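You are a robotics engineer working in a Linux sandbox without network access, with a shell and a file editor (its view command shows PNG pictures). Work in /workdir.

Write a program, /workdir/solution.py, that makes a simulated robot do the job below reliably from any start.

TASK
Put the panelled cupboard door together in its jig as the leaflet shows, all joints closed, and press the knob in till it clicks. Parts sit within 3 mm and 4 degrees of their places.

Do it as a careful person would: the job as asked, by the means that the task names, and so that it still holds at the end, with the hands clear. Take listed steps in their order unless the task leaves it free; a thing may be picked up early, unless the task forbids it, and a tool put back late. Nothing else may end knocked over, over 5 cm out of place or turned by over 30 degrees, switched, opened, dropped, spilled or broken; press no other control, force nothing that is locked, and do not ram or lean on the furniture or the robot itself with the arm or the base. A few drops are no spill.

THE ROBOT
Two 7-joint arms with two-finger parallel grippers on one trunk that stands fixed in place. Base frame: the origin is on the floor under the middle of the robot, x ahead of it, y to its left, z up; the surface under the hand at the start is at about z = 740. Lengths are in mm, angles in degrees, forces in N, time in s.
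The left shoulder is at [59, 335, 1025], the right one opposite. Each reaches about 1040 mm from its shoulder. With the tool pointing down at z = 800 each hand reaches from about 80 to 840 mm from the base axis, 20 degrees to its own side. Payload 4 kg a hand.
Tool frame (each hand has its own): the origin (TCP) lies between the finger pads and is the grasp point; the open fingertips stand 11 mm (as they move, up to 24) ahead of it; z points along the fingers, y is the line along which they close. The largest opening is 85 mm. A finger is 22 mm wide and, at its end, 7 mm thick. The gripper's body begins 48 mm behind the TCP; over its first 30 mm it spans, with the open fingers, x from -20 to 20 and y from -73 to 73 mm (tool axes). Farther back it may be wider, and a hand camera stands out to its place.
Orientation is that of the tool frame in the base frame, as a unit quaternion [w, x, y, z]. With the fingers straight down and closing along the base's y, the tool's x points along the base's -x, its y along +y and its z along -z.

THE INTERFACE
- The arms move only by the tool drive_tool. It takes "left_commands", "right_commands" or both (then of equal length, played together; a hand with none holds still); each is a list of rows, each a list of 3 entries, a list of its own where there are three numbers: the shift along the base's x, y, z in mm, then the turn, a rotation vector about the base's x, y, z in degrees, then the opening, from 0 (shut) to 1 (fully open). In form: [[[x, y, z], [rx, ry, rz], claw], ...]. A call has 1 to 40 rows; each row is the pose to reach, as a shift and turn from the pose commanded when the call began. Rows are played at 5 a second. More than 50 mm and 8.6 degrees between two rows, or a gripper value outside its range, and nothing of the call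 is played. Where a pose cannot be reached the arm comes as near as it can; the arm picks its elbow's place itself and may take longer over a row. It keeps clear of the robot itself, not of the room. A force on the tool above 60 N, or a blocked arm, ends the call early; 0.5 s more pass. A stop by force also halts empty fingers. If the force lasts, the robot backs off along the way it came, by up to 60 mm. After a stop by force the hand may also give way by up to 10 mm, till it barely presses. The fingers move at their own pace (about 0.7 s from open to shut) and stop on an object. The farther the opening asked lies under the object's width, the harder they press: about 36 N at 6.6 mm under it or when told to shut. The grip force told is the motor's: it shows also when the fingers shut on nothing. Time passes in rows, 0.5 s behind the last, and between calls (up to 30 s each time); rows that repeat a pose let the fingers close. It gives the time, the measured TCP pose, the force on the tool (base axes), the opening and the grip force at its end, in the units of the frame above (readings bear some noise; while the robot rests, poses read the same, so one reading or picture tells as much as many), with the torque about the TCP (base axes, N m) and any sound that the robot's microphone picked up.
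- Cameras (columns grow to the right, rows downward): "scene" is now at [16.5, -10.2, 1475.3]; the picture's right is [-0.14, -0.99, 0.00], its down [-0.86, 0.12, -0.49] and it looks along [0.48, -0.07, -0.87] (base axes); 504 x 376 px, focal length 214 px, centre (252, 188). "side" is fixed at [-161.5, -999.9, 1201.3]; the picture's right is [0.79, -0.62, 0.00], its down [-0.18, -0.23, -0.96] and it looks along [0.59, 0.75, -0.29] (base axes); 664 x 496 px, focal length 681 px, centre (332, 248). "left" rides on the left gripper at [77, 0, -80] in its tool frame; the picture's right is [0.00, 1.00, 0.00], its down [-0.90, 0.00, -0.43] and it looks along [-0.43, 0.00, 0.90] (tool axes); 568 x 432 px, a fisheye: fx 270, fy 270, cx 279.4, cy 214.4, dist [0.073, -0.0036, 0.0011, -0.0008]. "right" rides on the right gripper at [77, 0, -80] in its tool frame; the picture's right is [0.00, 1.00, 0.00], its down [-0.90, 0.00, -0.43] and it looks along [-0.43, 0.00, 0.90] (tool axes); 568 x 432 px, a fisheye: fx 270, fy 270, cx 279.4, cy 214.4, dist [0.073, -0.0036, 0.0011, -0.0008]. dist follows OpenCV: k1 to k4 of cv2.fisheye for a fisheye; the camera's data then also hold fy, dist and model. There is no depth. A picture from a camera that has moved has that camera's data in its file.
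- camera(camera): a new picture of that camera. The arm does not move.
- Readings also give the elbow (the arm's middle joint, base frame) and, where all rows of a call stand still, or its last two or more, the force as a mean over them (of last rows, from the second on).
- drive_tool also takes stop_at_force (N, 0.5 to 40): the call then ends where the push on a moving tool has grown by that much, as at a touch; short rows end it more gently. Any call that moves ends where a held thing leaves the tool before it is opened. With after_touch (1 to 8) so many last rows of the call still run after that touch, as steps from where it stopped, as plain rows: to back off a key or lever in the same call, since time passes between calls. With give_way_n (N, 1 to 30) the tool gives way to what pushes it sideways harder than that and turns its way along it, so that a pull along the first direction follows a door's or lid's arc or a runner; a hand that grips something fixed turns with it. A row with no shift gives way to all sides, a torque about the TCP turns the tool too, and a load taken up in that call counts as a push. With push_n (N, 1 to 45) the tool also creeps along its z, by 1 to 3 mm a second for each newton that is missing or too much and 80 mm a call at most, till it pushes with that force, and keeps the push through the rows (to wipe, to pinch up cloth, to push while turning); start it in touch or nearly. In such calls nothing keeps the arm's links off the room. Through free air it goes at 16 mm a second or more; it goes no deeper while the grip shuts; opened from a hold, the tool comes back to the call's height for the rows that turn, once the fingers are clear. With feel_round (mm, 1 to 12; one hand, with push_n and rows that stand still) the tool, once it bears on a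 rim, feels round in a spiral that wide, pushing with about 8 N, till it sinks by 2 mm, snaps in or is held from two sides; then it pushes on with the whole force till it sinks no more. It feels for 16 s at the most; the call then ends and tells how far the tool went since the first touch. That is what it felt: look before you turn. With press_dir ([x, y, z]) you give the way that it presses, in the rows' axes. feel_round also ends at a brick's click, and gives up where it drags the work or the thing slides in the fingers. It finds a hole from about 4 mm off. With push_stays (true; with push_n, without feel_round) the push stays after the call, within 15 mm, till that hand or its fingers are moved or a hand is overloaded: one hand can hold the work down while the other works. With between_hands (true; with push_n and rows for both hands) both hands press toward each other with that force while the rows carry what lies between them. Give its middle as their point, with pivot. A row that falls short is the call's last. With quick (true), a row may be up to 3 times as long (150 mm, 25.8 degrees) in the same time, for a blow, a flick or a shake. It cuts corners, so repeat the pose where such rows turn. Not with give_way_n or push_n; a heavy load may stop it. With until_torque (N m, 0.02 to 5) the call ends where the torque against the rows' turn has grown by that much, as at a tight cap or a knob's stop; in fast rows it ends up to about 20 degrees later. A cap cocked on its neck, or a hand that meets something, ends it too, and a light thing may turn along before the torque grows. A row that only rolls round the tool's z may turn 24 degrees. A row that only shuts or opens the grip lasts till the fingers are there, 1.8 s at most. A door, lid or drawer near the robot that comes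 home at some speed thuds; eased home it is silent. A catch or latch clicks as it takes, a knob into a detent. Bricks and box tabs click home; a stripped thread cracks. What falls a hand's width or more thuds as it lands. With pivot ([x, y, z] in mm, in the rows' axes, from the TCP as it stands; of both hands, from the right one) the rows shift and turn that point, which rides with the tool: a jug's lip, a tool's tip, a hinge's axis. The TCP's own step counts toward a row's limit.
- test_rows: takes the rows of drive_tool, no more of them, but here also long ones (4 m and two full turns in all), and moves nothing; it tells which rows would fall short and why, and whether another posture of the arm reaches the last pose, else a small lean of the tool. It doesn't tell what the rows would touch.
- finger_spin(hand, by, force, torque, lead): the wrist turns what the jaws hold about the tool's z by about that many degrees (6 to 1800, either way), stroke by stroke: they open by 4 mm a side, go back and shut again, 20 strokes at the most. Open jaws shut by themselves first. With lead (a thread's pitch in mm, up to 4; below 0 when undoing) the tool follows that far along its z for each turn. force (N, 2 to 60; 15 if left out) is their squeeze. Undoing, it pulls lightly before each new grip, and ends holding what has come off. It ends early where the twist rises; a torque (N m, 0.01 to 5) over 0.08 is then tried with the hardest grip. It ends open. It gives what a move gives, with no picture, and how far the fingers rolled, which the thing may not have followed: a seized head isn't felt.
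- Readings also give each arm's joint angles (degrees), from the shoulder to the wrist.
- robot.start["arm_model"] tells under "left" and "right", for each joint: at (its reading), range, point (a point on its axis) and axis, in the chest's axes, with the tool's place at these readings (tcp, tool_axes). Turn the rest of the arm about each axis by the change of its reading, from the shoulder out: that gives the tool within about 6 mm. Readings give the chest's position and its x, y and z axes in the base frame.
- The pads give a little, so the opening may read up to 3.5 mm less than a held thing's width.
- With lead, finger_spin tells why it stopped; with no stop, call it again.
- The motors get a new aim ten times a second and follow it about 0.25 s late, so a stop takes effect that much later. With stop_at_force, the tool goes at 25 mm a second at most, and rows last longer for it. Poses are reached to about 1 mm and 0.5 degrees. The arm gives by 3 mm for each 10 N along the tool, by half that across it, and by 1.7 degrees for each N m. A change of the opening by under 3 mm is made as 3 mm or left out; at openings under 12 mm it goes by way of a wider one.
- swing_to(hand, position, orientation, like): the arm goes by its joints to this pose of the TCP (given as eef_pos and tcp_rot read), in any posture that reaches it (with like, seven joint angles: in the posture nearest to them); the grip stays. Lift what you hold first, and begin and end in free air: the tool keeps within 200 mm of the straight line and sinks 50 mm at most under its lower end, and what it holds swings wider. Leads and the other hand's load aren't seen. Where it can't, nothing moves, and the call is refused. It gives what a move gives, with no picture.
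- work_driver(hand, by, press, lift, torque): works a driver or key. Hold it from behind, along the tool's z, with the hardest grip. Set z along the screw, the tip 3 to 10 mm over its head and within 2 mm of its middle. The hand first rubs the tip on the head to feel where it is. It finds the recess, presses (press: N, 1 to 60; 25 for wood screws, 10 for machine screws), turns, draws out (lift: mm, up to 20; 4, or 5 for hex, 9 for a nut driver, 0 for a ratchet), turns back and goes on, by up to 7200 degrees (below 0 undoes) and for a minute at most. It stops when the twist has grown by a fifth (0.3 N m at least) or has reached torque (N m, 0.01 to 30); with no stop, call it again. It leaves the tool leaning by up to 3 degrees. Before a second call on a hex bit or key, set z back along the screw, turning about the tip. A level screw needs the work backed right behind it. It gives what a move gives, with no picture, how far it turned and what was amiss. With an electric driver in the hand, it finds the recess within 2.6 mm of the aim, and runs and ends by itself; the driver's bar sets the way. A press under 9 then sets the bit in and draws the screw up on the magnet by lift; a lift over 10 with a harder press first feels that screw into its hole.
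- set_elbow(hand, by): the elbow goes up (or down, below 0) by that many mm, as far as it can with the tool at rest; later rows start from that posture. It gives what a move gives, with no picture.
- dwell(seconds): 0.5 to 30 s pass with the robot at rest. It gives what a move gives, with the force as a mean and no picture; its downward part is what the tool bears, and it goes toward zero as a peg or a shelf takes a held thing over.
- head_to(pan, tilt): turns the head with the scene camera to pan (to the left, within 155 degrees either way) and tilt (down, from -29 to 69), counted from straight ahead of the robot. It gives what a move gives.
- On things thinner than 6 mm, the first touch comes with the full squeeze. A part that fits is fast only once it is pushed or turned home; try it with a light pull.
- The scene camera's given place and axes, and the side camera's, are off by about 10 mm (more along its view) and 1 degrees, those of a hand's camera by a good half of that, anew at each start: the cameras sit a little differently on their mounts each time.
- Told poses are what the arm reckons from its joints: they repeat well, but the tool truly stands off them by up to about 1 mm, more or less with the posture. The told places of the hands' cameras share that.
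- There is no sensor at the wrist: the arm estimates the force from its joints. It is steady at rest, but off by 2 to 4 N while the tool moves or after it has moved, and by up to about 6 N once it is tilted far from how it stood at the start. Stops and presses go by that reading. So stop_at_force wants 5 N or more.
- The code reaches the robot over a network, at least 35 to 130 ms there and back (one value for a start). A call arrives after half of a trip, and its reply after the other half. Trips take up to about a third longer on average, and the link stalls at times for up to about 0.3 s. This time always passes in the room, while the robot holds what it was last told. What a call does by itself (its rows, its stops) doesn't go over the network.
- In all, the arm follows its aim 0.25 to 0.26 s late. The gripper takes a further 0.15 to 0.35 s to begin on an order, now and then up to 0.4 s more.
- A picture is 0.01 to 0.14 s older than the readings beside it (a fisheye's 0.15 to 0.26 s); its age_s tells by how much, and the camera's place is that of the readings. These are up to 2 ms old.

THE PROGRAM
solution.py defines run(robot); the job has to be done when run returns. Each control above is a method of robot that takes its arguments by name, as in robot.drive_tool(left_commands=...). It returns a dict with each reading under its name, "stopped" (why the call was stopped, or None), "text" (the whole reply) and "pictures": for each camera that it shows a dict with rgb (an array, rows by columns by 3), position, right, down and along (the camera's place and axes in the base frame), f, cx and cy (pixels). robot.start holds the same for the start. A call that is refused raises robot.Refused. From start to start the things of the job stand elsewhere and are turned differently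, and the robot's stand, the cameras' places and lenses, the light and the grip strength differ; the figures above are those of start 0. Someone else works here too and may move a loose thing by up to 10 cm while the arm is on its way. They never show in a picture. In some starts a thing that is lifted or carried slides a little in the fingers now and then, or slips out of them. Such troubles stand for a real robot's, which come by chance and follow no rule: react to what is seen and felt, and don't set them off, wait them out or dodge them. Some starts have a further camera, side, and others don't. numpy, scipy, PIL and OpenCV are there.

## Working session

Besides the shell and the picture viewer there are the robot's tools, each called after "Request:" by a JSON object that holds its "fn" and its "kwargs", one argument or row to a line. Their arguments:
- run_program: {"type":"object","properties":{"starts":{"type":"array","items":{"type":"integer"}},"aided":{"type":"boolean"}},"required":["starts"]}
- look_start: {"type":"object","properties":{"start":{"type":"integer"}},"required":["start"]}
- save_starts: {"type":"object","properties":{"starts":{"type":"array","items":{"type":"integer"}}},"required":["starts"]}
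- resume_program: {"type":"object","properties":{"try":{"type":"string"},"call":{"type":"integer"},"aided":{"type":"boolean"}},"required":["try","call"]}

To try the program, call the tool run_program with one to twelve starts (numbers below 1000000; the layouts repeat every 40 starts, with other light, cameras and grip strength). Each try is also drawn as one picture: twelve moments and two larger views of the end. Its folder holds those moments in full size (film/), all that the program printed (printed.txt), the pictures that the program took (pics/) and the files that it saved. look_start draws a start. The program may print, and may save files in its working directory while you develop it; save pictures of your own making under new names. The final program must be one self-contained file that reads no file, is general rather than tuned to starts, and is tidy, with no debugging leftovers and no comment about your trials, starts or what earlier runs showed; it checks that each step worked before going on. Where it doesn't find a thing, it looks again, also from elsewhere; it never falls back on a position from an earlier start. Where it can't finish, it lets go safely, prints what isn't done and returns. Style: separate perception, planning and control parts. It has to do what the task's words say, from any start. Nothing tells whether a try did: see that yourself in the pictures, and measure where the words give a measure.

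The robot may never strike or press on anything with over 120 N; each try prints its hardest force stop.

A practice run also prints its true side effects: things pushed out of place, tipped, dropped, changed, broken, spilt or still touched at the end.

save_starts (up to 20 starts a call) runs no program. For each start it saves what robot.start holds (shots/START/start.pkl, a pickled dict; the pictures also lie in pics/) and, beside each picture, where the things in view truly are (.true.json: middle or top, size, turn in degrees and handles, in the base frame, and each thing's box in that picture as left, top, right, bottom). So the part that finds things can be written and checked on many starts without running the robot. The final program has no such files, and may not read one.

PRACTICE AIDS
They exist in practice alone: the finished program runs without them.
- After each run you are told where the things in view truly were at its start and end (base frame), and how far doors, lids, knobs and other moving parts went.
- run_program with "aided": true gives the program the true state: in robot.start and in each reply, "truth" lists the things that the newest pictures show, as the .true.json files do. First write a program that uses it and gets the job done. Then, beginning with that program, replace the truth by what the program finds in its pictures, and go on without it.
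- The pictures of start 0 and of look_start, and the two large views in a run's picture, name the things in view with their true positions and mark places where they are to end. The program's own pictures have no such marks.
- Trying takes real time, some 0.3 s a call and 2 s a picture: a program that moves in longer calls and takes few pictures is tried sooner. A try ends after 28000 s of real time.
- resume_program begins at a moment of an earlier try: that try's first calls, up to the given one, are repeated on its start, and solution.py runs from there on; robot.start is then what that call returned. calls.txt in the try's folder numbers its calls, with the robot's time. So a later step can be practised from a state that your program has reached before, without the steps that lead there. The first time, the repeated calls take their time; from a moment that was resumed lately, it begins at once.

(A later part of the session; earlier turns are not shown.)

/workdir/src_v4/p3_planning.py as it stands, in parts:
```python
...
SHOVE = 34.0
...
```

Request:
{"fn": "run_program", "kwargs": {
  "starts": [62,63,64,65,66,67,68,69,70,71,72,73],
  "aided": true
}}

```text
start 62: the program ran to its end; ended at 2519 s after 1427 calls; force stops 0; side effects: none; picture: runs/022_start62/film.png
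truly, at the start (base frame, mm): plain oak stile middle [697.0, 390.0, 750.0], turned 172.0 degrees; drilled oak stile middle [585.0, 271.0, 750.0], turned 2.0 degrees; oak end rail middle [586.0, 24.0, 750.0], turned 13.0 degrees; oak end rail middle [530.0, -264.0, 750.0], turned -99.0 degrees; oak double grooved rail middle [516.0, -105.0, 750.0], turned -75.0 degrees; raised ash panel middle [663.0, -215.0, 808.0], turned -90.0 degrees; raised ash panel middle [733.0, -215.0, 808.0], turned -90.0 degrees; turned walnut knob middle [735.0, 187.0, 751.0], turned -147.0 degrees; yellow duster middle [623.0, -397.0, 765.0], its own corners [[500.0, -454.0, 761.0], [452.0, -388.0, 761.0], [748.0, -337.0, 774.0], [795.0, -409.0, 761.0]], 37% lying open; polished walnut board middle [623.0, -397.0, 750.0], turned -90.0 degrees
truly, at the end (base frame, mm): plain oak stile middle [668.0, 60.0, 770.0], turned -90.0 degrees; drilled oak stile middle [585.0, 271.0, 750.0], turned 2.0 degrees; oak end rail middle [668.0, 192.0, 843.0], turned -89.0 degrees; oak end rail middle [668.0, 60.0, 843.0], turned 90.0 degrees; oak double grooved rail middle [668.0, -72.0, 843.0], turned 90.0 degrees; raised ash panel middle [696.0, -243.0, 810.0], turned -90.0 degrees; raised ash panel middle [735.0, -215.0, 808.0], turned -90.0 degrees; turned walnut knob middle [802.0, 275.0, 761.0], turned 85.0 degrees; yellow duster middle [623.0, -397.0, 765.0], its own corners [[500.0, -454.0, 761.0], [452.0, -388.0, 761.0], [748.0, -337.0, 774.0], [795.0, -409.0, 761.0]], 37% lying open; polished walnut board middle [623.0, -397.0, 750.0], turned -90.0 degrees
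Looking again, since the plain stile slipped out of the left hand.
Looking again, since the knob slipped out of the left hand.
Looking again, since the middle rail slipped out of the right hand.
Looking again, since the panel slipped out of the right hand.
Looking again, since the panel slipped out of the right hand.
Looking again, since the fingers did not shut on the panel.
Looking again, since the fingers did not shut on the panel.
Looking again, since the fingers did not shut on the panel.
Looking again, since the panel is not where it should be.
Looking again, since the panel is not where it should be.
Looking again, since the panel is not where it should be.
Looking again, since the panel is not where it should be.
Looking again, since the panel is not where it should be.
Giving up, since the panel is not where it should be.
Not done: right panel, left panel, top stile, knob.

start 63: the program ran to its end; ended at 1898 s after 1161 calls; force stops 0; side effects: none; picture: runs/022_start63/film.png
truly, at the start (base frame, mm): plain oak stile middle [526.0, 298.0, 750.0], turned -4.0 degrees; drilled oak stile middle [568.0, 182.0, 750.0], turned 4.0 degrees; oak end rail middle [432.0, -6.0, 750.0], turned 137.0 degrees; oak end rail middle [429.0, -370.0, 750.0], turned -93.0 degrees; oak double grooved rail middle [396.0, -190.0, 750.0], turned -117.0 degrees; raised ash panel middle [563.0, -315.0, 808.0], turned -90.0 degrees; raised ash panel middle [633.0, -315.0, 808.0], turned -90.0 degrees; turned walnut knob middle [330.0, -86.0, 751.0], turned 134.0 degrees; yellow duster middle [523.0, -497.0, 765.0], its own corners [[400.0, -554.0, 761.0], [352.0, -488.0, 761.0], [648.0, -437.0, 774.0], [695.0, -509.0, 761.0]], 37% lying open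; polished walnut board middle [523.0, -497.0, 750.0], turned -90.0 degrees; leaflet middle [887.0, -10.0, 953.0], turned -90.0 degrees
truly, at the end (base frame, mm): plain oak stile middle [568.0, -40.0, 770.0], turned 90.0 degrees; drilled oak stile middle [568.0, 182.0, 750.0], turned 4.0 degrees; oak end rail middle [568.0, 92.0, 843.0], turned -90.0 degrees; oak end rail middle [568.0, -172.0, 843.0], turned 90.0 degrees; oak double grooved rail middle [568.0, -40.0, 843.0], turned -89.0 degrees; raised ash panel middle [563.0, -288.0, 770.0], turned -160.0 degrees; raised ash panel middle [568.0, -106.0, 842.0], turned -90.0 degrees; turned walnut knob middle [328.0, -83.0, 752.0], turned 135.0 degrees; yellow duster middle [523.0, -497.0, 765.0], its own corners [[400.0, -554.0, 761.0], [352.0, -488.0, 761.0], [648.0, -437.0, 774.0], [695.0, -509.0, 761.0]], 37% lying open; polished walnut board middle [523.0, -497.0, 750.0], turned -90.0 degrees
Looking again, since the rail is not where it should be.
Looking again, since the middle rail slipped out of the right hand.
Looking again, since the panel slipped out of the right hand.
Looking again, since the fingers did not shut on the panel.
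Looking again, since the panel is not where it should be.
Looking again, since the panel is not where it should be.
Looking again, since the panel is not where it should be.
Looking again, since the panel is not where it should be.
Looking again, since the panel is not where it should be.
Looking again, since the panel is not where it should be.
Looking again, since the panel is not where it should be.
Looking again, since the panel is not where it should be.
Looking again, since the panel is not where it should be.
Looking again, since the panel is not where it should be.
Giving up, since the panel is not where it should be.
Not done: left panel, top stile, knob.

start 64: the program ran to its end; ended at 2012 s after 1138 calls; force stops 0; side effects: none; picture: runs/022_start64/film.png
truly, at the start (base frame, mm): plain oak stile middle [500.0, 340.0, 750.0], turned 4.0 degrees; drilled oak stile middle [608.0, 253.0, 750.0], turned 177.0 degrees; oak end rail middle [428.0, -165.0, 750.0], turned -66.0 degrees; oak end rail middle [431.0, -287.0, 750.0], turned -117.0 degrees; oak double grooved rail middle [358.0, 21.0, 750.0], turned 174.0 degrees; raised ash panel middle [563.0, -265.0, 808.0], turned -90.0 degrees; raised ash panel middle [633.0, -265.0, 808.0], turned -90.0 degrees; turned walnut knob middle [493.0, 161.0, 751.0], turned 175.0 degrees; leaflet middle [883.0, 51.0, 953.0], turned -90.0 degrees
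truly, at the end (base frame, mm): plain oak stile middle [568.0, 10.0, 770.0], turned 90.0 degrees; drilled oak stile middle [568.0, 10.0, 916.0], turned 90.0 degrees; oak end rail middle [568.0, -122.0, 843.0], turned 90.0 degrees; oak end rail middle [569.0, 141.0, 843.0], turned -90.0 degrees; oak double grooved rail middle [568.0, 9.0, 843.0], turned 90.0 degrees; raised ash panel middle [569.0, 76.0, 842.0], turned 90.0 degrees; raised ash panel middle [568.0, -57.0, 842.0], turned -90.0 degrees; turned walnut knob middle [460.0, 32.0, 761.0], turned 117.0 degrees; yellow duster middle [523.0, -447.0, 765.0], its own corners [[400.0, -504.0, 761.0], [352.0, -438.0, 761.0], [648.0, -387.0, 774.0], [695.0, -459.0, 761.0]], 37% lying open; polished walnut board middle [523.0, -447.0, 750.0], turned -90.0 degrees
Looking again, since the middle rail slipped out of the left hand.
Looking again, since the end rail slipped out of the left hand.
Looking again, since the panel slipped out of the right hand.
Looking again, since the knob slipped out of the left hand.
Looking again, since no knob can be taken.
Looking again, since no knob can be taken.
Looking again, since no knob can be taken.
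Looking again, since no knob can be taken.
Looking again, since no knob can be taken.
Looking again, since no knob can be taken.
Giving up, since no knob can be taken.
Not done: knob.

start 65: the program ran to its end; ended at 1437 s after 902 calls; force stops 0; side effects: none; picture: runs/022_start65/film.png
truly, at the start (base frame, mm): plain oak stile middle [671.0, 195.0, 750.0], turned 14.0 degrees; drilled oak stile middle [830.0, -103.0, 750.0], turned -91.0 degrees; oak end rail middle [569.0, -93.0, 750.0], turned -145.0 degrees; oak end rail middle [544.0, -421.0, 750.0], turned 85.0 degrees; oak double grooved rail middle [562.0, -346.0, 750.0], turned -99.0 degrees; raised ash panel middle [713.0, -365.0, 808.0], turned -90.0 degrees; raised ash panel middle [783.0, -365.0, 808.0], turned -90.0 degrees; turned walnut knob middle [602.0, -247.0, 751.0], turned -119.0 degrees; yellow duster middle [673.0, -547.0, 765.0], its own corners [[550.0, -604.0, 761.0], [502.0, -538.0, 761.0], [798.0, -487.0, 774.0], [845.0, -559.0, 761.0]], 37% lying open; polished walnut board middle [673.0, -547.0, 750.0], turned -90.0 degrees
truly, at the end (base frame, mm): plain oak stile middle [718.0, -90.0, 770.0], turned -90.0 degrees; drilled oak stile middle [836.0, -98.0, 750.0], turned -98.0 degrees; oak end rail middle [717.0, -222.0, 843.0], turned 90.0 degrees; oak end rail middle [719.0, 42.0, 843.0], turned -89.0 degrees; oak double grooved rail middle [718.0, -90.0, 843.0], turned 89.0 degrees; raised ash panel middle [719.0, -24.0, 842.0], turned -90.0 degrees; raised ash panel middle [713.0, -359.0, 808.0], turned 90.0 degrees; turned walnut knob middle [602.0, -247.0, 751.0], turned -119.0 degrees; yellow duster middle [673.0, -547.0, 765.0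], its own corners [[550.0, -604.0, 761.0], [502.0, -538.0, 761.0], [798.0, -487.0, 774.0], [845.0, -559.0, 761.0]], 37% lying open; polished walnut board middle [673.0, -547.0, 750.0], turned -90.0 degrees
Looking again, since the bottom stile does not go in.
Looking again, since the drilled stile slipped out of the right hand.
Looking again, since the end rail slipped out of the right hand.
Looking again, since the right hand did not get through (stopped in row 2 (right hand): the arm was blocked; the commanded pose is now the measured one).
Looking again, since the right hand did not get through (stopped in row 2 (right hand): the arm was blocked; the commanded pose is now the measured one).
Looking again, since the right hand did not get through (stopped in row 2 (right hand): the arm was blocked; the commanded pose is now the measured one).
Looking again, since the panel is not where it should be.
Looking again, since the right hand did not get through (stopped in row 2 (right hand): the arm was blocked; the commanded pose is now the measured one).
Looking again, since the right hand did not get through (stopped in row 2 (right hand): the arm was blocked; the commanded pose is now the measured one).
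Looking again, since the right hand did not get through (stopped in row 2 (right hand): the arm was blocked; the commanded pose is now the measured one).
Giving up, since the right hand did not get through (stopped in row 2 (right hand): the arm was blocked; the commanded pose is now the measured one).
Not done: right panel, top stile, knob.

start 66: the program ran to its end; ended at 1043 s after 634 calls; force stops 0; side effects: none; picture: runs/022_start66/film.png
truly, at the start (base frame, mm): plain oak stile middle [665.0, 241.0, 750.0], turned 9.0 degrees; drilled oak stile middle [654.0, 152.0, 750.0], turned 1.0 degrees; oak end rail middle [572.0, -122.0, 750.0], turned -89.0 degrees; oak end rail middle [587.0, -361.0, 750.0], turned -66.0 degrees; oak double grooved rail middle [547.0, -260.0, 750.0], turned 108.0 degrees; raised ash panel middle [713.0, -365.0, 808.0], turned -90.0 degrees; raised ash panel middle [783.0, -365.0, 808.0], turned -90.0 degrees; turned walnut knob middle [485.0, -32.0, 751.0], turned 92.0 degrees
truly, at the end (base frame, mm): plain oak stile middle [718.0, -90.0, 770.0], turned -90.0 degrees; drilled oak stile middle [654.0, 152.0, 750.0], turned 1.0 degrees; oak end rail middle [719.0, 42.0, 843.0], turned -90.0 degrees; oak end rail middle [719.0, -222.0, 843.0], turned 90.0 degrees; oak double grooved rail middle [718.0, -90.0, 843.0], turned -90.0 degrees; raised ash panel middle [718.0, -24.0, 842.0], turned -90.0 degrees; raised ash panel middle [778.0, -367.0, 770.0], turned -95.0 degrees; turned walnut knob middle [485.0, -32.0, 751.0], turned 92.0 degrees; yellow duster middle [673.0, -547.0, 765.0], its own corners [[550.0, -604.0, 761.0], [502.0, -538.0, 761.0], [798.0, -487.0, 774.0], [845.0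, -559.0, 761.0]], 37% lying open; polished walnut board middle [673.0, -547.0, 750.0], turned -90.0 degrees
Looking again, since the right hand did not get through (stopped in row 2 (right hand): the arm was blocked; the commanded pose is now the measured one).
Looking again, since the panel slipped out of the right hand.
Looking again, since no panel can be taken.
Looking again, since no panel can be taken.
Looking again, since no panel can be taken.
Looking again, since no panel can be taken.
Looking again, since no panel can be taken.
Giving up, since no panel can be taken.
Not done: right panel, top stile, knob.

start 67: the program ran to its end; ended at 2348 s after 1362 calls; force stops 0; side effects: none; picture: runs/022_start67/film.png
truly, at the start (base frame, mm): plain oak stile middle [553.0, 287.0, 750.0], turned -137.0 degrees; drilled oak stile middle [564.0, 128.0, 750.0], turned -177.0 degrees; oak end rail middle [825.0, -362.0, 750.0], turned 175.0 degrees; oak end rail middle [505.0, -342.0, 750.0], turned 43.0 degrees; oak double grooved rail middle [522.0, -198.0, 750.0], turned 122.0 degrees; raised ash panel middle [663.0, -365.0, 808.0], turned -90.0 degrees; raised ash panel middle [733.0, -365.0, 808.0], turned -90.0 degrees; turned walnut knob middle [724.0, -95.0, 755.0], turned 62.0 degrees; yellow duster middle [623.0, -547.0, 765.0], its own corners [[500.0, -604.0, 761.0], [452.0, -538.0, 761.0], [748.0, -487.0, 774.0], [795.0, -559.0, 761.0]], 37% lying open; polished walnut board middle [623.0, -547.0, 750.0], turned -90.0 degrees
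truly, at the end (base frame, mm): plain oak stile middle [669.0, -89.0, 770.0], turned -90.0 degrees; drilled oak stile middle [669.0, -90.0, 916.0], turned 90.0 degrees; oak end rail middle [669.0, 43.0, 843.0], turned -90.0 degrees; oak end rail middle [669.0, -221.0, 843.0], turned 90.0 degrees; oak double grooved rail middle [669.0, -89.0, 843.0], turned -90.0 degrees; raised ash panel middle [669.0, -155.0, 842.0], turned -90.0 degrees; raised ash panel middle [669.0, -23.0, 842.0], turned -90.0 degrees; turned walnut knob middle [650.0, -24.0, 919.0], turned 90.0 degrees; yellow duster middle [623.0, -547.0, 765.0], its own corners [[500.0, -604.0, 761.0], [452.0, -538.0, 761.0], [748.0, -487.0, 774.0], [795.0, -559.0, 761.0]], 37% lying open; polished walnut board middle [623.0, -547.0, 750.0], turned -90.0 degrees
Looking again, since the knob slipped out of the right hand.
Looking again, since the middle rail slipped out of the right hand.
Looking again, since the panel slipped out of the right hand.
Looking again, since the panel is not where it should be.
Looking again, since the panel slipped out of the right hand.
Looking again, since the fingers did not shut on the panel.
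Looking again, since the panel slipped out of the right hand.
Looking again, since the drilled stile slipped out of the left hand.
Looking again, since the knob slipped out of the right hand.
Looking again, since the knob slipped out of the left hand.
The door is together and its knob is in.

start 68: the program ran to its end; ended at 647 s after 411 calls; force stops 0; side effects: none; picture: runs/022_start68/film.png
truly, at the start (base frame, mm): plain oak stile middle [497.0, 347.0, 750.0], turned -173.0 degrees; drilled oak stile middle [595.0, 240.0, 750.0], turned 9.0 degrees; oak end rail middle [379.0, -17.0, 750.0], turned 135.0 degrees; oak end rail middle [395.0, -236.0, 750.0], turned 94.0 degrees; oak double grooved rail middle [752.0, -108.0, 750.0], turned -20.0 degrees; raised ash panel middle [563.0, -265.0, 808.0], turned -90.0 degrees; raised ash panel middle [633.0, -265.0, 808.0], turned -90.0 degrees; turned walnut knob middle [640.0, 51.0, 751.0], turned -13.0 degrees; yellow duster middle [523.0, -447.0, 765.0], its own corners [[400.0, -504.0, 761.0], [352.0, -438.0, 761.0], [648.0, -387.0, 774.0], [695.0, -459.0, 761.0]], 37% lying open; polished walnut board middle [523.0, -447.0, 750.0], turned -90.0 degrees; leaflet middle [887.0, 40.0, 953.0], turned -90.0 degrees
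truly, at the end (base frame, mm): plain oak stile middle [568.0, 10.0, 770.0], turned -90.0 degrees; drilled oak stile middle [595.0, 240.0, 750.0], turned 9.0 degrees; oak end rail middle [568.0, 142.0, 843.0], turned -90.0 degrees; oak end rail middle [568.0, -122.0, 843.0], turned 90.0 degrees; oak double grooved rail middle [752.0, -108.0, 750.0], turned -20.0 degrees; raised ash panel middle [563.0, -265.0, 808.0], turned -90.0 degrees; raised ash panel middle [633.0, -265.0, 808.0], turned -90.0 degrees; turned walnut knob middle [440.0, -126.0, 751.0], turned -104.0 degrees; yellow duster middle [523.0, -447.0, 765.0], its own corners [[400.0, -504.0, 761.0], [352.0, -438.0, 761.0], [648.0, -387.0, 774.0], [695.0, -459.0, 761.0]], 37% lying open; polished walnut board middle [523.0, -447.0, 750.0], turned -90.0 degrees
Looking again, since no middle rail can be taken.
Looking again, since no middle rail can be taken.
Looking again, since no middle rail can be taken.
Looking again, since no middle rail can be taken.
Looking again, since no middle rail can be taken.
Looking again, since no middle rail can be taken.
Giving up, since no middle rail can be taken.
Not done: middle rail, right panel, left panel, top stile, knob.

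start 69: the program ran to its end; ended at 1893 s after 1194 calls; force stops 0; side effects: pd knob on the floor; picture: runs/022_start69/film.png
truly, at the start (base frame, mm): plain oak stile middle [605.0, 324.0, 750.0], turned -175.0 degrees; drilled oak stile middle [555.0, 221.0, 750.0], turned 7.0 degrees; oak end rail middle [447.0, -115.0, 750.0], turned -138.0 degrees; oak end rail middle [450.0, -299.0, 750.0], turned 110.0 degrees; oak double grooved rail middle [480.0, -216.0, 750.0], turned -91.0 degrees; raised ash panel middle [613.0, -265.0, 808.0], turned -90.0 degrees; raised ash panel middle [683.0, -265.0, 808.0], turned -90.0 degrees; turned walnut knob middle [692.0, 84.0, 751.0], turned 54.0 degrees; yellow duster middle [573.0, -447.0, 765.0], its own corners [[450.0, -504.0, 761.0], [402.0, -439.0, 761.0], [698.0, -387.0, 774.0], [745.0, -459.0, 761.0]], 37% lying open; polished walnut board middle [573.0, -447.0, 750.0], turned -90.0 degrees
truly, at the end (base frame, mm): plain oak stile middle [618.0, 10.0, 770.0], turned -90.0 degrees; drilled oak stile middle [619.0, 10.0, 916.0], turned 90.0 degrees; oak end rail middle [618.0, 142.0, 843.0], turned -90.0 degrees; oak end rail middle [619.0, -122.0, 843.0], turned 90.0 degrees; oak double grooved rail middle [619.0, 10.0, 843.0], turned -90.0 degrees; raised ash panel middle [619.0, -55.0, 842.0], turned -90.0 degrees; raised ash panel middle [619.0, 76.0, 842.0], turned -90.0 degrees; turned walnut knob middle [89.0, -312.0, 12.0], turned -139.0 degrees; yellow duster middle [573.0, -447.0, 765.0], its own corners [[450.0, -504.0, 761.0], [402.0, -439.0, 761.0], [698.0, -387.0, 774.0], [745.0, -459.0, 761.0]], 37% lying open; polished walnut board middle [573.0, -447.0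, 750.0], turned -90.0 degrees
Looking again, since the rail is not where it should be.
Looking again, since the plain stile slipped out of the left hand.
Looking again, since the knob slipped out of the left hand.
Looking again, since the panel slipped out of the right hand.
Looking again, since no knob can be found.
Looking again, since no knob can be taken.
Looking again, since no knob can be found.
Looking again, since no knob can be taken.
Looking again, since no knob can be taken.
Looking again, since no knob can be taken.
Giving up, since no knob can be taken.
Not done: knob.

start 70: the program ran to its end; ended at 973 s after 600 calls; force stops 0; side effects: none; picture: runs/022_start70/film.png
truly, at the start (base frame, mm): plain oak stile middle [569.0, 338.0, 750.0], turned 157.0 degrees; drilled oak stile middle [535.0, 209.0, 750.0], turned 2.0 degrees; oak end rail middle [474.0, -40.0, 750.0], turned -154.0 degrees; oak end rail middle [477.0, -372.0, 750.0], turned -95.0 degrees; oak double grooved rail middle [471.0, -247.0, 750.0], turned 166.0 degrees; raised ash panel middle [613.0, -315.0, 808.0], turned -90.0 degrees; raised ash panel middle [683.0, -315.0, 808.0], turned -90.0 degrees; turned walnut knob middle [392.0, 102.0, 751.0], turned 92.0 degrees; yellow duster middle [573.0, -497.0, 765.0], its own corners [[450.0, -554.0, 761.0], [402.0, -488.0, 761.0], [698.0, -437.0, 774.0], [745.0, -509.0, 761.0]], 37% lying open; polished walnut board middle [573.0, -497.0, 750.0], turned -90.0 degrees; leaflet middle [937.0, -10.0, 953.0], turned -90.0 degrees
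truly, at the end (base frame, mm): plain oak stile middle [618.0, -40.0, 770.0], turned 90.0 degrees; drilled oak stile middle [619.0, -39.0, 916.0], turned 90.0 degrees; oak end rail middle [618.0, 93.0, 843.0], turned -90.0 degrees; oak end rail middle [619.0, -171.0, 843.0], turned 90.0 degrees; oak double grooved rail middle [618.0, -39.0, 843.0], turned 90.0 degrees; raised ash panel middle [618.0, 27.0, 842.0], turned 90.0 degrees; raised ash panel middle [618.0, -104.0, 842.0], turned -90.0 degrees; turned walnut knob middle [599.0, 27.0, 919.0], turned -90.0 degrees; yellow duster middle [573.0, -497.0, 765.0], its own corners [[450.0, -554.0, 761.0], [402.0, -488.0, 761.0], [698.0, -437.0, 774.0], [745.0, -509.0, 761.0]], 37% lying open; polished walnut board middle [573.0, -497.0, 750.0], turned -90.0 degrees
Looking again, since the middle rail slipped out of the right hand.
The door is together and its knob is in.

start 71: the program ran to its end; ended at 2603 s after 1504 calls; force stops 0; side effects: none; picture: runs/022_start71/film.png
truly, at the start (base frame, mm): plain oak stile middle [478.0, 279.0, 750.0], turned -179.0 degrees; drilled oak stile middle [515.0, 189.0, 750.0], turned -13.0 degrees; oak end rail middle [464.0, -218.0, 750.0], turned -115.0 degrees; oak end rail middle [436.0, -355.0, 750.0], turned 84.0 degrees; oak double grooved rail middle [476.0, -71.0, 750.0], turned 1.0 degrees; raised ash panel middle [563.0, -315.0, 808.0], turned -90.0 degrees; raised ash panel middle [633.0, -315.0, 808.0], turned -90.0 degrees; turned walnut knob middle [726.0, -74.0, 751.0], turned 3.0 degrees; yellow duster middle [523.0, -497.0, 765.0], its own corners [[400.0, -554.0, 761.0], [352.0, -488.0, 761.0], [648.0, -437.0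, 774.0], [695.0, -509.0, 761.0]], 37% lying open; polished walnut board middle [523.0, -497.0, 750.0], turned -90.0 degrees; leaflet middle [887.0, -10.0, 953.0], turned -90.0 degrees
truly, at the end (base frame, mm): plain oak stile middle [568.0, -40.0, 770.0], turned -90.0 degrees; drilled oak stile middle [568.0, -40.0, 916.0], turned 90.0 degrees; oak end rail middle [568.0, -172.0, 843.0], turned 90.0 degrees; oak end rail middle [568.0, 92.0, 843.0], turned -89.0 degrees; oak double grooved rail middle [568.0, -40.0, 843.0], turned 90.0 degrees; raised ash panel middle [568.0, 25.0, 842.0], turned -91.0 degrees; raised ash panel middle [568.0, -106.0, 842.0], turned -90.0 degrees; turned walnut knob middle [465.0, -40.0, 761.0], turned 40.0 degrees; yellow duster middle [523.0, -497.0, 765.0], its own corners [[400.0, -554.0, 761.0], [352.0, -488.0, 761.0], [648.0, -437.0, 774.0], [695.0, -509.0, 761.0]], 37% lying open; polished walnut board middle [523.0, -497.0, 750.0], turned -90.0 degrees
Looking again, since the plain stile slipped out of the left hand.
Looking again, since the plain stile slipped out of the left hand.
Looking again, since the knob slipped out of the right hand.
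Looking again, since the knob is not where it should be.
Looking again, since the end rail slipped out of the right hand.
Looking again, since the panel slipped out of the right hand.
Looking again, since the panel slipped out of the right hand.
Looking again, since the knob slipped out of the right hand.
Looking again, since no knob can be found.
Looking again, since no knob can be taken.
Looking again, since no knob can be taken.
Looking again, since no knob can be taken.
Looking again, since no knob can be taken.
Looking again, since no knob can be taken.
Giving up, since no knob can be taken.
Not done: knob.

start 72: the program ran to its end; ended at 1980 s after 1150 calls; force stops 0; side effects: none; picture: runs/022_start72/film.png
truly, at the start (base frame, mm): plain oak stile middle [606.0, 304.0, 750.0], turned 2.0 degrees; drilled oak stile middle [754.0, -93.0, 750.0], turned 93.0 degrees; oak end rail middle [468.0, -150.0, 750.0], turned -85.0 degrees; oak end rail middle [428.0, 47.0, 750.0], turned 100.0 degrees; oak double grooved rail middle [474.0, -270.0, 750.0], turned -10.0 degrees; raised ash panel middle [613.0, -265.0, 808.0], turned -90.0 degrees; raised ash panel middle [683.0, -265.0, 808.0], turned -90.0 degrees; turned walnut knob middle [459.0, 207.0, 751.0], turned -121.0 degrees; yellow duster middle [573.0, -447.0, 765.0], its own corners [[450.0, -504.0, 761.0], [402.0, -438.0, 761.0], [698.0, -387.0, 774.0], [745.0, -459.0, 761.0]], 37% lying open; polished walnut board middle [573.0, -447.0, 750.0], turned -90.0 degrees
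truly, at the end (base frame, mm): plain oak stile middle [618.0, 9.0, 770.0], turned -90.0 degrees; drilled oak stile middle [619.0, 9.0, 916.0], turned 90.0 degrees; oak end rail middle [619.0, -123.0, 843.0], turned 90.0 degrees; oak end rail middle [619.0, 141.0, 843.0], turned -90.0 degrees; oak double grooved rail middle [619.0, 9.0, 843.0], turned -90.0 degrees; raised ash panel middle [618.0, 75.0, 842.0], turned -90.0 degrees; raised ash panel middle [618.0, -57.0, 842.0], turned -90.0 degrees; turned walnut knob middle [599.0, 75.0, 919.0], turned -90.0 degrees; yellow duster middle [573.0, -447.0, 765.0], its own corners [[450.0, -504.0, 761.0], [402.0, -438.0, 761.0], [698.0, -387.0, 774.0], [745.0, -459.0, 761.0]], 37% lying open; polished walnut board middle [573.0, -447.0, 750.0], turned -90.0 degrees
Looking again, since the plain stile slipped out of the left hand.
Looking again, since the end rail slipped out of the right hand.
Looking again, since the right hand did not get through (stopped in row 2 (right hand): the held thing left the tool; the commanded pose is now the measured one).
Looking again, since the panel is not where it should be.
Looking again, since the panel is not where it should be.
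Looking again, since the panel is not where it should be.
Looking again, since the panel is not where it should be.
Looking again, since the panel is not where it should be.
Looking again, since the panel is not where it should be.
Looking again, since the left panel does not go in.
Looking again, since the drilled stile slipped out of the right hand.
The door is together and its knob is in.

start 73: the program ran to its end; ended at 2528 s after 1231 calls; force stops 0; side effects: none; picture: runs/022_start73/film.png
truly, at the start (base frame, mm): plain oak stile middle [486.0, 383.0, 750.0], turned -6.0 degrees; drilled oak stile middle [695.0, 111.0, 750.0], turned 99.0 degrees; oak end rail middle [464.0, 177.0, 750.0], turned -14.0 degrees; oak end rail middle [390.0, -184.0, 750.0], turned -91.0 degrees; oak double grooved rail middle [734.0, -157.0, 750.0], turned 4.0 degrees; raised ash panel middle [563.0, -215.0, 808.0], turned -90.0 degrees; raised ash panel middle [633.0, -215.0, 808.0], turned -90.0 degrees; turned walnut knob middle [474.0, -124.0, 751.0], turned -125.0 degrees; yellow duster middle [523.0, -397.0, 765.0], its own corners [[400.0, -454.0, 761.0], [352.0, -388.0, 761.0], [648.0, -337.0, 774.0], [695.0, -409.0, 761.0]], 37% lying open; polished walnut board middle [523.0, -397.0, 750.0], turned -90.0 degrees; leaflet middle [887.0, 90.0, 953.0], turned -90.0 degrees
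truly, at the end (base frame, mm): plain oak stile middle [568.0, 60.0, 770.0], turned 90.0 degrees; drilled oak stile middle [695.0, 111.0, 750.0], turned 99.0 degrees; oak end rail middle [568.0, -71.0, 843.0], turned 90.0 degrees; oak end rail middle [568.0, 193.0, 843.0], turned -90.0 degrees; oak double grooved rail middle [568.0, 60.0, 843.0], turned 90.0 degrees; raised ash panel middle [563.0, -215.0, 808.0], turned -90.0 degrees; raised ash panel middle [583.0, -162.0, 831.0], turned -91.0 degrees; turned walnut knob middle [474.0, -124.0, 751.0], turned -125.0 degrees; yellow duster middle [523.0, -397.0, 765.0], its own corners [[400.0, -454.0, 761.0], [352.0, -388.0, 761.0], [648.0, -337.0, 774.0], [695.0, -409.0, 761.0]], 37% lying open; polished walnut board middle [523.0, -397.0, 750.0], turned -90.0 degrees
Looking again, since the plain stile slipped out of the left hand.
Looking again, since the panel slipped out of the right hand.
Looking again, since the panel is not where it should be.
Looking again, since the panel is not where it should be.
Looking again, since the panel is not where it should be.
Looking again, since the panel is not where it should be.
Looking again, since the panel is not where it should be.
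Looking again, since the panel is not where it should be.
Looking again, since the panel is not where it should be.
Looking again, since the panel is not where it should be.
Looking again, since the panel is not where it should be.
Looking again, since the panel is not where it should be.
Looking again, since the panel is not where it should be.
Looking again, since the panel is not where it should be.
Giving up, since the panel is not where it should be.
Not done: right panel, left panel, top stile, knob.
```

```bash
cd /workdir; grep -E "DROP|TROUBLE|STRAY|TAKE|LAY|groove|stock .*rail|shut|CLOSED|place" runs/022_start62/log.txt | cut -c1-170 | sed -n 1,200p | awk 'NR>0' | grep -v "stock end\|stock middle" | sed -n 1,75p
```

```text
[ 78]   groove -0.03
[ 78]   groove 0.08
[ 87]   place [ 1.36  0.62 -0.  ] [-0.   -0.   -0.03] match 0.97 186
[ 87]   groove -0.00
[ 90]   place [ 0.54  1.79 -0.  ] [ 0.   -0.    0.16] match 0.94 202
[ 90]   groove 0.86
[ 90] TAKE plain stile [698.78 391.18 750.  ] 1 cost 0.5 toolz [ 0.34 -0.05 -0.94] w 36 open 52 
[ 96]   place [-1.64 -0.5   0.  ] [ 0.    0.   -0.01] match 0.95 134
[ 99]   shut left 36.0 35.9 [0.7 0.1 2.3]
[102] DROP plain stile [587.15 384.4  797.  ] [-109.82   -6.32   12.88]
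[104] TROUBLE the plain stile slipped out of the left hand (last fit 0.95 134)
[137]   place [1.06 0.87 0.  ] [ 0.   -0.    0.13] match 0.94 178
[137]   groove 1.06
[137] TAKE plain stile [589.94 396.69 750.  ] 1 cost 0.5 toolz [-0.34  0.04 -0.94] w 36 open 52 
[143]   place [ 2.26 -0.42  0.  ] [-0.   -0.   -0.05] match 1.00 123
[146]   shut left 36.0 35.9 [0.8 1.7 2.3]
[162]   shut right 20.0 19.9 [-2.7 -0.5 -0.5]
[190] CLOSED bottom stile
[190] TAKE knob [739.8  198.07 753.73] 1 cost 2.9 toolz [-0.01 -0.02 -1.  ] w 29 open 38 rough
[196]   place [ 0.01 -0.07 -0.02] [ 0.34  0.01 -0.45] match 0.98 73
[199]   shut left 28.8 28.3 [0.2 2.5 4.2]
[202] DROP knob [739.52 197.99 805.21] [ 0.    0.   18.11]
[204] TROUBLE the knob slipped out of the left hand (last fit 0.98 73)
[253]   place [-0.44 -0.29  0.01] [0.86 0.16 0.54] match 0.91 89
[303]   place [ 0.19 -0.59 -0.12] [ 3.83 -4.78 -0.06] match 0.80 87
[354]   place [ 0.11 -0.77 -0.09] [-2.16 -4.74 -0.34] match 0.71 88
[407]   place [ 0.44 -0.52 -0.01] [2.11 1.07 0.05] match 0.89 88
[485] STRAY knob [822.66 312.73] None
[519] STRAY knob [924. -82.] None
[576] TAKE end rail [587.07  24.29 750.  ] 1 cost 0.0 toolz [ 0.16 -0.69 -0.71] w 36 open 52 
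[581]   place [-1.06  0.14 -0.  ] [ 0.    0.   -0.11] match 1.00 132
[584]   shut left 36.0 35.9 [ 0.7  2.7 -0.4]
[611] CLOSED left rail
[611] TAKE end rail [ 516.85 -105.03  750.  ] -1 cost 0.1 toolz [ 0.48  0.13 -0.87] w 36 open 52 
[619]   place [ 0.17 -0.75 -0.  ] [ 0. -0.  0.] match 0.95 132
[622]   shut right 36.0 35.9 [0.2 1.9 1. ]
[649] CLOSED right rail
[649] TAKE middle rail [ 530.9  -263.84  750.  ] -1 cost 0.2 toolz [ 0.26 -0.04 -0.97] w 36 open 52 
[657]   place [-0.22 -0.78 -0.  ] [-0.   -0.    0.12] match 0.97 132
[660]   shut right 36.0 35.9 [-0.3  2.5  2.5]
[674] TROUBLE the middle rail slipped out of the right hand (last fit 0.97 132)
[722]   place [ 0.2  -0.42 -0.  ] [ 2.45 -0.2   0.97] match 0.91 89
[767] TAKE middle rail [ 567.85 -203.23  750.  ] -1 cost 0.1 toolz [ 0.44  0.23 -0.87] w 36 open 52 
[773]   place [ 0.06 -0.45 -0.  ] [0.   0.   0.05] match 1.00 132
[776]   shut right 36.0 35.9 [-0.4  0.7  1.7]
[808] CLOSED middle rail
[808] TAKE panel [ 663.44 -214.87  808.49] -1 cost 0.1 toolz [ 0.    0.41 -0.91] w 14 open 30 
[818]   place [0. 0. 0.] [0. 0. 0.] match 0.51 189
[821]   shut right 14.0 14.1 [-2.  -0.3  3.3]
[823] TROUBLE the panel slipped out of the right hand (last fit 0.51 189)
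[860] TAKE panel [ 663.61 -233.2   808.49] -1 cost 0.1 toolz [ 0.    0.41 -0.91] w 14 open 30 
[868]   place [0. 0. 0.] [0. 0. 0.] match 0.52 192
[871]   shut right 14.0 14.1 [-1.  -0.5  1.6]
[874] DROP panel [ 658.26 -214.96  904.38] [-5.8  19.14 44.94]
[876] TROUBLE the panel slipped out of the right hand (last fit 0.52 192)
[935] STRAY panel [ 658.26 -214.96] (array([ 696.48, -213.02,  811.36]), array([-0.03, -0.81,  0.59]))
[935] TAKE panel [ 696.48 -213.02  811.36] -1 cost 4.0 toolz [ 0.81 -0.03 -0.59] w 72 open 85 
[941]   place [-0.96 -0.34  0.38] [-0.67 -0.89 -3.15] match 0.66 151
[945]   shut right 72.0 0.0 [-4.4  1.   1.5]
[947] TROUBLE the fingers did not shut on the panel (last fit 0.66 151)
[975] TAKE panel [ 695.51 -213.36  811.74] -1 cost 4.0 toolz [ 0.81 -0.08 -0.58] w 72 open 85 
[980]   place [ 0.03  0.26 -1.06] [0.45 0.14 1.11] match 0.67 187
[984]   shut right 72.0 0.0 [-4.   1.2  2.8]
[986] TROUBLE the fingers did not shut on the panel (last fit 0.67 187)
[1015] TAKE panel [ 695.54 -213.1   810.68] 1 cost 5.4 toolz [ 0.81 -0.06 -0.58] w 72 open 85 
[1020]   place [ 1.83 -4.63  1.03] [-0.19  0.3  -0.5 ] match 0.66 176
[1023]   shut left 72.0 0.0 [-13.5   6.7  11.4]
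[1025] TROUBLE the fingers did not shut on the panel (last fit 0.66 176)
[1077] STRAY panel [ 697.37 -217.73] (array([ 696.22, -243.27,  810.38]), array([-0.  , -0.82,  0.58]))
[1077] TAKE panel [ 696.22 -243.27  810.38] -1 cost 4.0 toolz [ 0.82 -0.   -0.58] w 72 open 85 
[1083] TROUBLE the panel is not where it should be (last fit 0.50 153)
[1142] STRAY panel [ 696.22 -243.27] (array([ 696.37, -243.47,  810.49]), array([ 0.  ,  0.82, -0.57]))
[1142] TAKE panel [ 696.37 -243.47  810.49] -1 cost 4.0 toolz [ 0.82  0.   -0.57] w 72 open 85 
[1152] TROUBLE the panel is not where it should be (last fit 0.52 153)
[1211] STRAY panel [ 696.37 -243.47] (array([ 696.25, -243.6 ,  810.6 ]), array([ 0.  , -0.82,  0.57]))
```

```bash
cd /workdir; cat > dev/lg.sh <<'EOF'
#!/bin/bash
# lg.sh RUN from to [pattern]
awk -v a=$2 -v b=$3 '{n=$0; sub(/^\[ */,"",n); n=n+0; if (n>=a && n<=b) print}' /workdir/runs/$1/log.txt | grep -E "${4:-DROP|TROUBLE|STRAY|TAKE|LAY|shut|CLOSED|place|feel|snap|SHOVE|STOPPED}" | cut -c1-${W:-165}
EOF
chmod +x dev/lg.sh; grep -n "DROP panel" runs/022_start*/log.txt | cut -c1-120; dev/lg.sh 022_start63 340 620
```

```text
runs/022_start62/log.txt:325:[874] DROP panel [ 658.26 -214.96  904.38] [-5.8  19.14 44.94]
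runs/022_start63/log.txt:185:[434] DROP panel [ 545.98 -267.8   912.99] [-17.2   46.95  54.29]
runs/022_start64/log.txt:204:[472] DROP panel [ 555.68 -246.2   889.51] [-6.66 18.86 30.47]
runs/022_start66/log.txt:151:[381] DROP panel [ 779.51 -364.03  866.64] [-93.24  58.37  51.61]
runs/022_start67/log.txt:203:[532] DROP panel [ 694.44 -332.1   870.3 ] [-38.27  32.18  11.19]
runs/022_start69/log.txt:218:[558] DROP panel [ 682.56 -244.48  896.18] [ 0.13 20.   38.  ]
runs/022_start71/log.txt:258:[596] DROP panel [ 633.74 -314.41  884.79] [ 0.    0.   26.12]
runs/022_start72/log.txt:285:[704] DROP panel [ 610.05 -265.92  859.2 ] [0.   0.   1.04]
runs/022_start73/log.txt:147:[341] DROP panel [ 583.08 -207.67  903.89] [-49.34   8.1   45.36]
[340]   feel right (6,) False went [ -0.6  -0.1 -30.5] left [ 0.14  0.06 -0.95] F [ 0.4 -1.3  3.1]
[344]   place [-1.01  0.27 -0.  ] [ 0.   -0.   -0.56] match 0.99 149
[344]   snap 344
[344] TAKE end rail [427.02 -95.13 750.  ] -1 cost 0.0 toolz [ 0.01  0.71 -0.71] w 36 open 52 
[351]   place [ 0.03  0.29 -0.  ] [-0.    0.    0.03] match 0.98 132
[353]   feel right (10.0,) False went [  0.3  -0.7 -33.7] left [ 0.38  0.34 -0.27] F [-2.9 -3.6  0.7]
[354]   shut right 36.0 36.0 [-2.9 -3.8  1.2]
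[373]   feel right (8,) True went [  0.3   0.3 -21.9] left [-0.22 -0.36 -5.11] F [-0.9 -2.  -1.1]
[374]   feel right (18,) False went [0.5 0.  0. ] left [-0.72 -0.36 -8.11] F [-3.3 -2.5 10.8]
[379] CLOSED right rail
[379]   snap 379
[379] TAKE panel [ 632.94 -314.46  808.51] -1 cost 0.0 toolz [ 0. -0. -1.] w 14 open 30 
[388]   place [0. 0. 0.] [0. 0. 0.] match 0.62 188
[390]   feel right (10.0,) False went [ -0.5  -0.8 -50.4] left [0.3  0.26 0.19] F [-1.4 -0.2 -0.2]
[391]   shut right 14.0 14.1 [-1.7 -0.3  0. ]
[414]   feel right (8,) True went [   0.5   -0.4 -136.7] left [-0.55  0.23 -6.07] F [-1.2  0.3  0.9]
[415]   feel right (18,) False went [ 0.3 -0.2 -0.4] left [-0.85  0.43 -8.67] F [-2.8 -2.6 14.7]
[420] CLOSED right panel
[420]   snap 420
[420] TAKE panel [ 563.18 -314.54  808.49] -1 cost 0.0 toolz [ 0.    0.21 -0.98] w 14 open 30 
[428]   place [0. 0. 0.] [0. 0. 0.] match 0.55 149
[430]   feel right (10.0,) False went [  0.5  -0.3 -50.2] left [ 0.04 -0.12 -0.06] F [-0.2 -1.1 -1.9]
[431]   shut right 14.0 14.1 [-0.1 -1.1 -1.9]
[434] DROP panel [ 545.98 -267.8   912.99] [-17.2   46.95  54.29]
[436] TROUBLE the panel slipped out of the right hand (last fit 0.55 149)
[437]   snap 437
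[471]   snap 471
[471] TAKE panel [ 562.4  -322.61  808.51] -1 cost 0.0 toolz [-0.03  0.21 -0.98] w 14 open 30 
[479]   place [0. 0. 0.] [0. 0. 0.] match 0.41 188
[482]   feel right (10.0,) False went [ -3.9   0.7 -59.3] left [ 1.12 -0.4   5.23] F [-0.1 -2.7 -1. ]
[483]   shut right 14.0 0.0 [-0.7 -1.4 -0.9]
[486] TROUBLE the fingers did not shut on the panel (last fit 0.41 188)
[486]   snap 486
[542] STRAY panel [ 562.4  -322.61] (array([ 562.45, -287.88,  771.  ]), array([ 0., -0., -1.]))
[542]   snap 542
[542] TAKE panel [ 562.45 -287.88  771.  ] -1 cost 4.0 toolz [ 0.  0. -1.] w 72 open 85 
[547] TROUBLE the panel is not where it should be (last fit 0.51 176)
[547]   snap 547
[601] STRAY panel [ 562.45 -287.88] (array([ 562.18, -287.92,  770.93]), array([-0.01, -0.  ,  1.  ]))
[601]   snap 601
[601] TAKE panel [ 562.18 -287.92  770.93] -1 cost 4.0 toolz [ 0.01  0.   -1.  ] w 72 open 85 
[609] TROUBLE the panel is not where it should be (last fit 0.53 175)
[609]   snap 609
```

```bash
cd /workdir; ls; wc -l src/*; ls runs | tail -15; cat dev/lg.sh; cat dev/build.py | head -80
```

```text
dev
pics
runs
shots
solution.py
src
src_v1
src_v2
src_v3
src_v4
start0
   355 src/p1_geometry.py
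   694 src/p2_perception.py
   853 src/p3_planning.py
   316 src/p4_control.py
   665 src/p5_job.py
  2883 total
021_start59
021_start60
021_start61
022_start62
022_start63
022_start64
022_start65
022_start66
022_start67
022_start68
022_start69
022_start70
022_start71
022_start72
022_start73
#!/bin/bash
# lg.sh RUN from to [pattern]
awk -v a=$2 -v b=$3 '{n=$0; sub(/^\[ */,"",n); n=n+0; if (n>=a && n<=b) print}' /workdir/runs/$1/log.txt | grep -E "${4:-DROP|TROUBLE|STRAY|TAKE|LAY|shut|CLOSED|place|feel|snap|SHOVE|STOPPED}" | cut -c1-${W:-165}
"""build.py [final] [extra.py ...] [resume=RUN:CALL]"""
import glob,sys,pickle
src=''.join(open(f).read() for f in sorted(glob.glob('/workdir/src/p[1-5]*.py')))
if 'final' not in sys.argv:
    extra=''.join(open(a).read() for a in sys.argv[1:] if a.endswith('.py'))
    snap=None
    for a in sys.argv[1:]:
        if a.startswith('resume='):
            run,call=a[7:].split(':'); start,snaps=pickle.load(open(f'/workdir/runs/{run}/snaps.pkl','rb')); snap=(start,snaps[int(call)],int(call))
    src+='\n_SNAP = %r\n_HOOKS = %r\n'%(snap,open('/workdir/dev/snap.py').read()+open('/workdir/dev/hooks.py').read()+extra)+open('/workdir/dev/tail.py').read()
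open('/workdir/solution.py','w').write(src)
compile(src,'solution.py','exec'); print(len(src.split('\n')),'lines')
```

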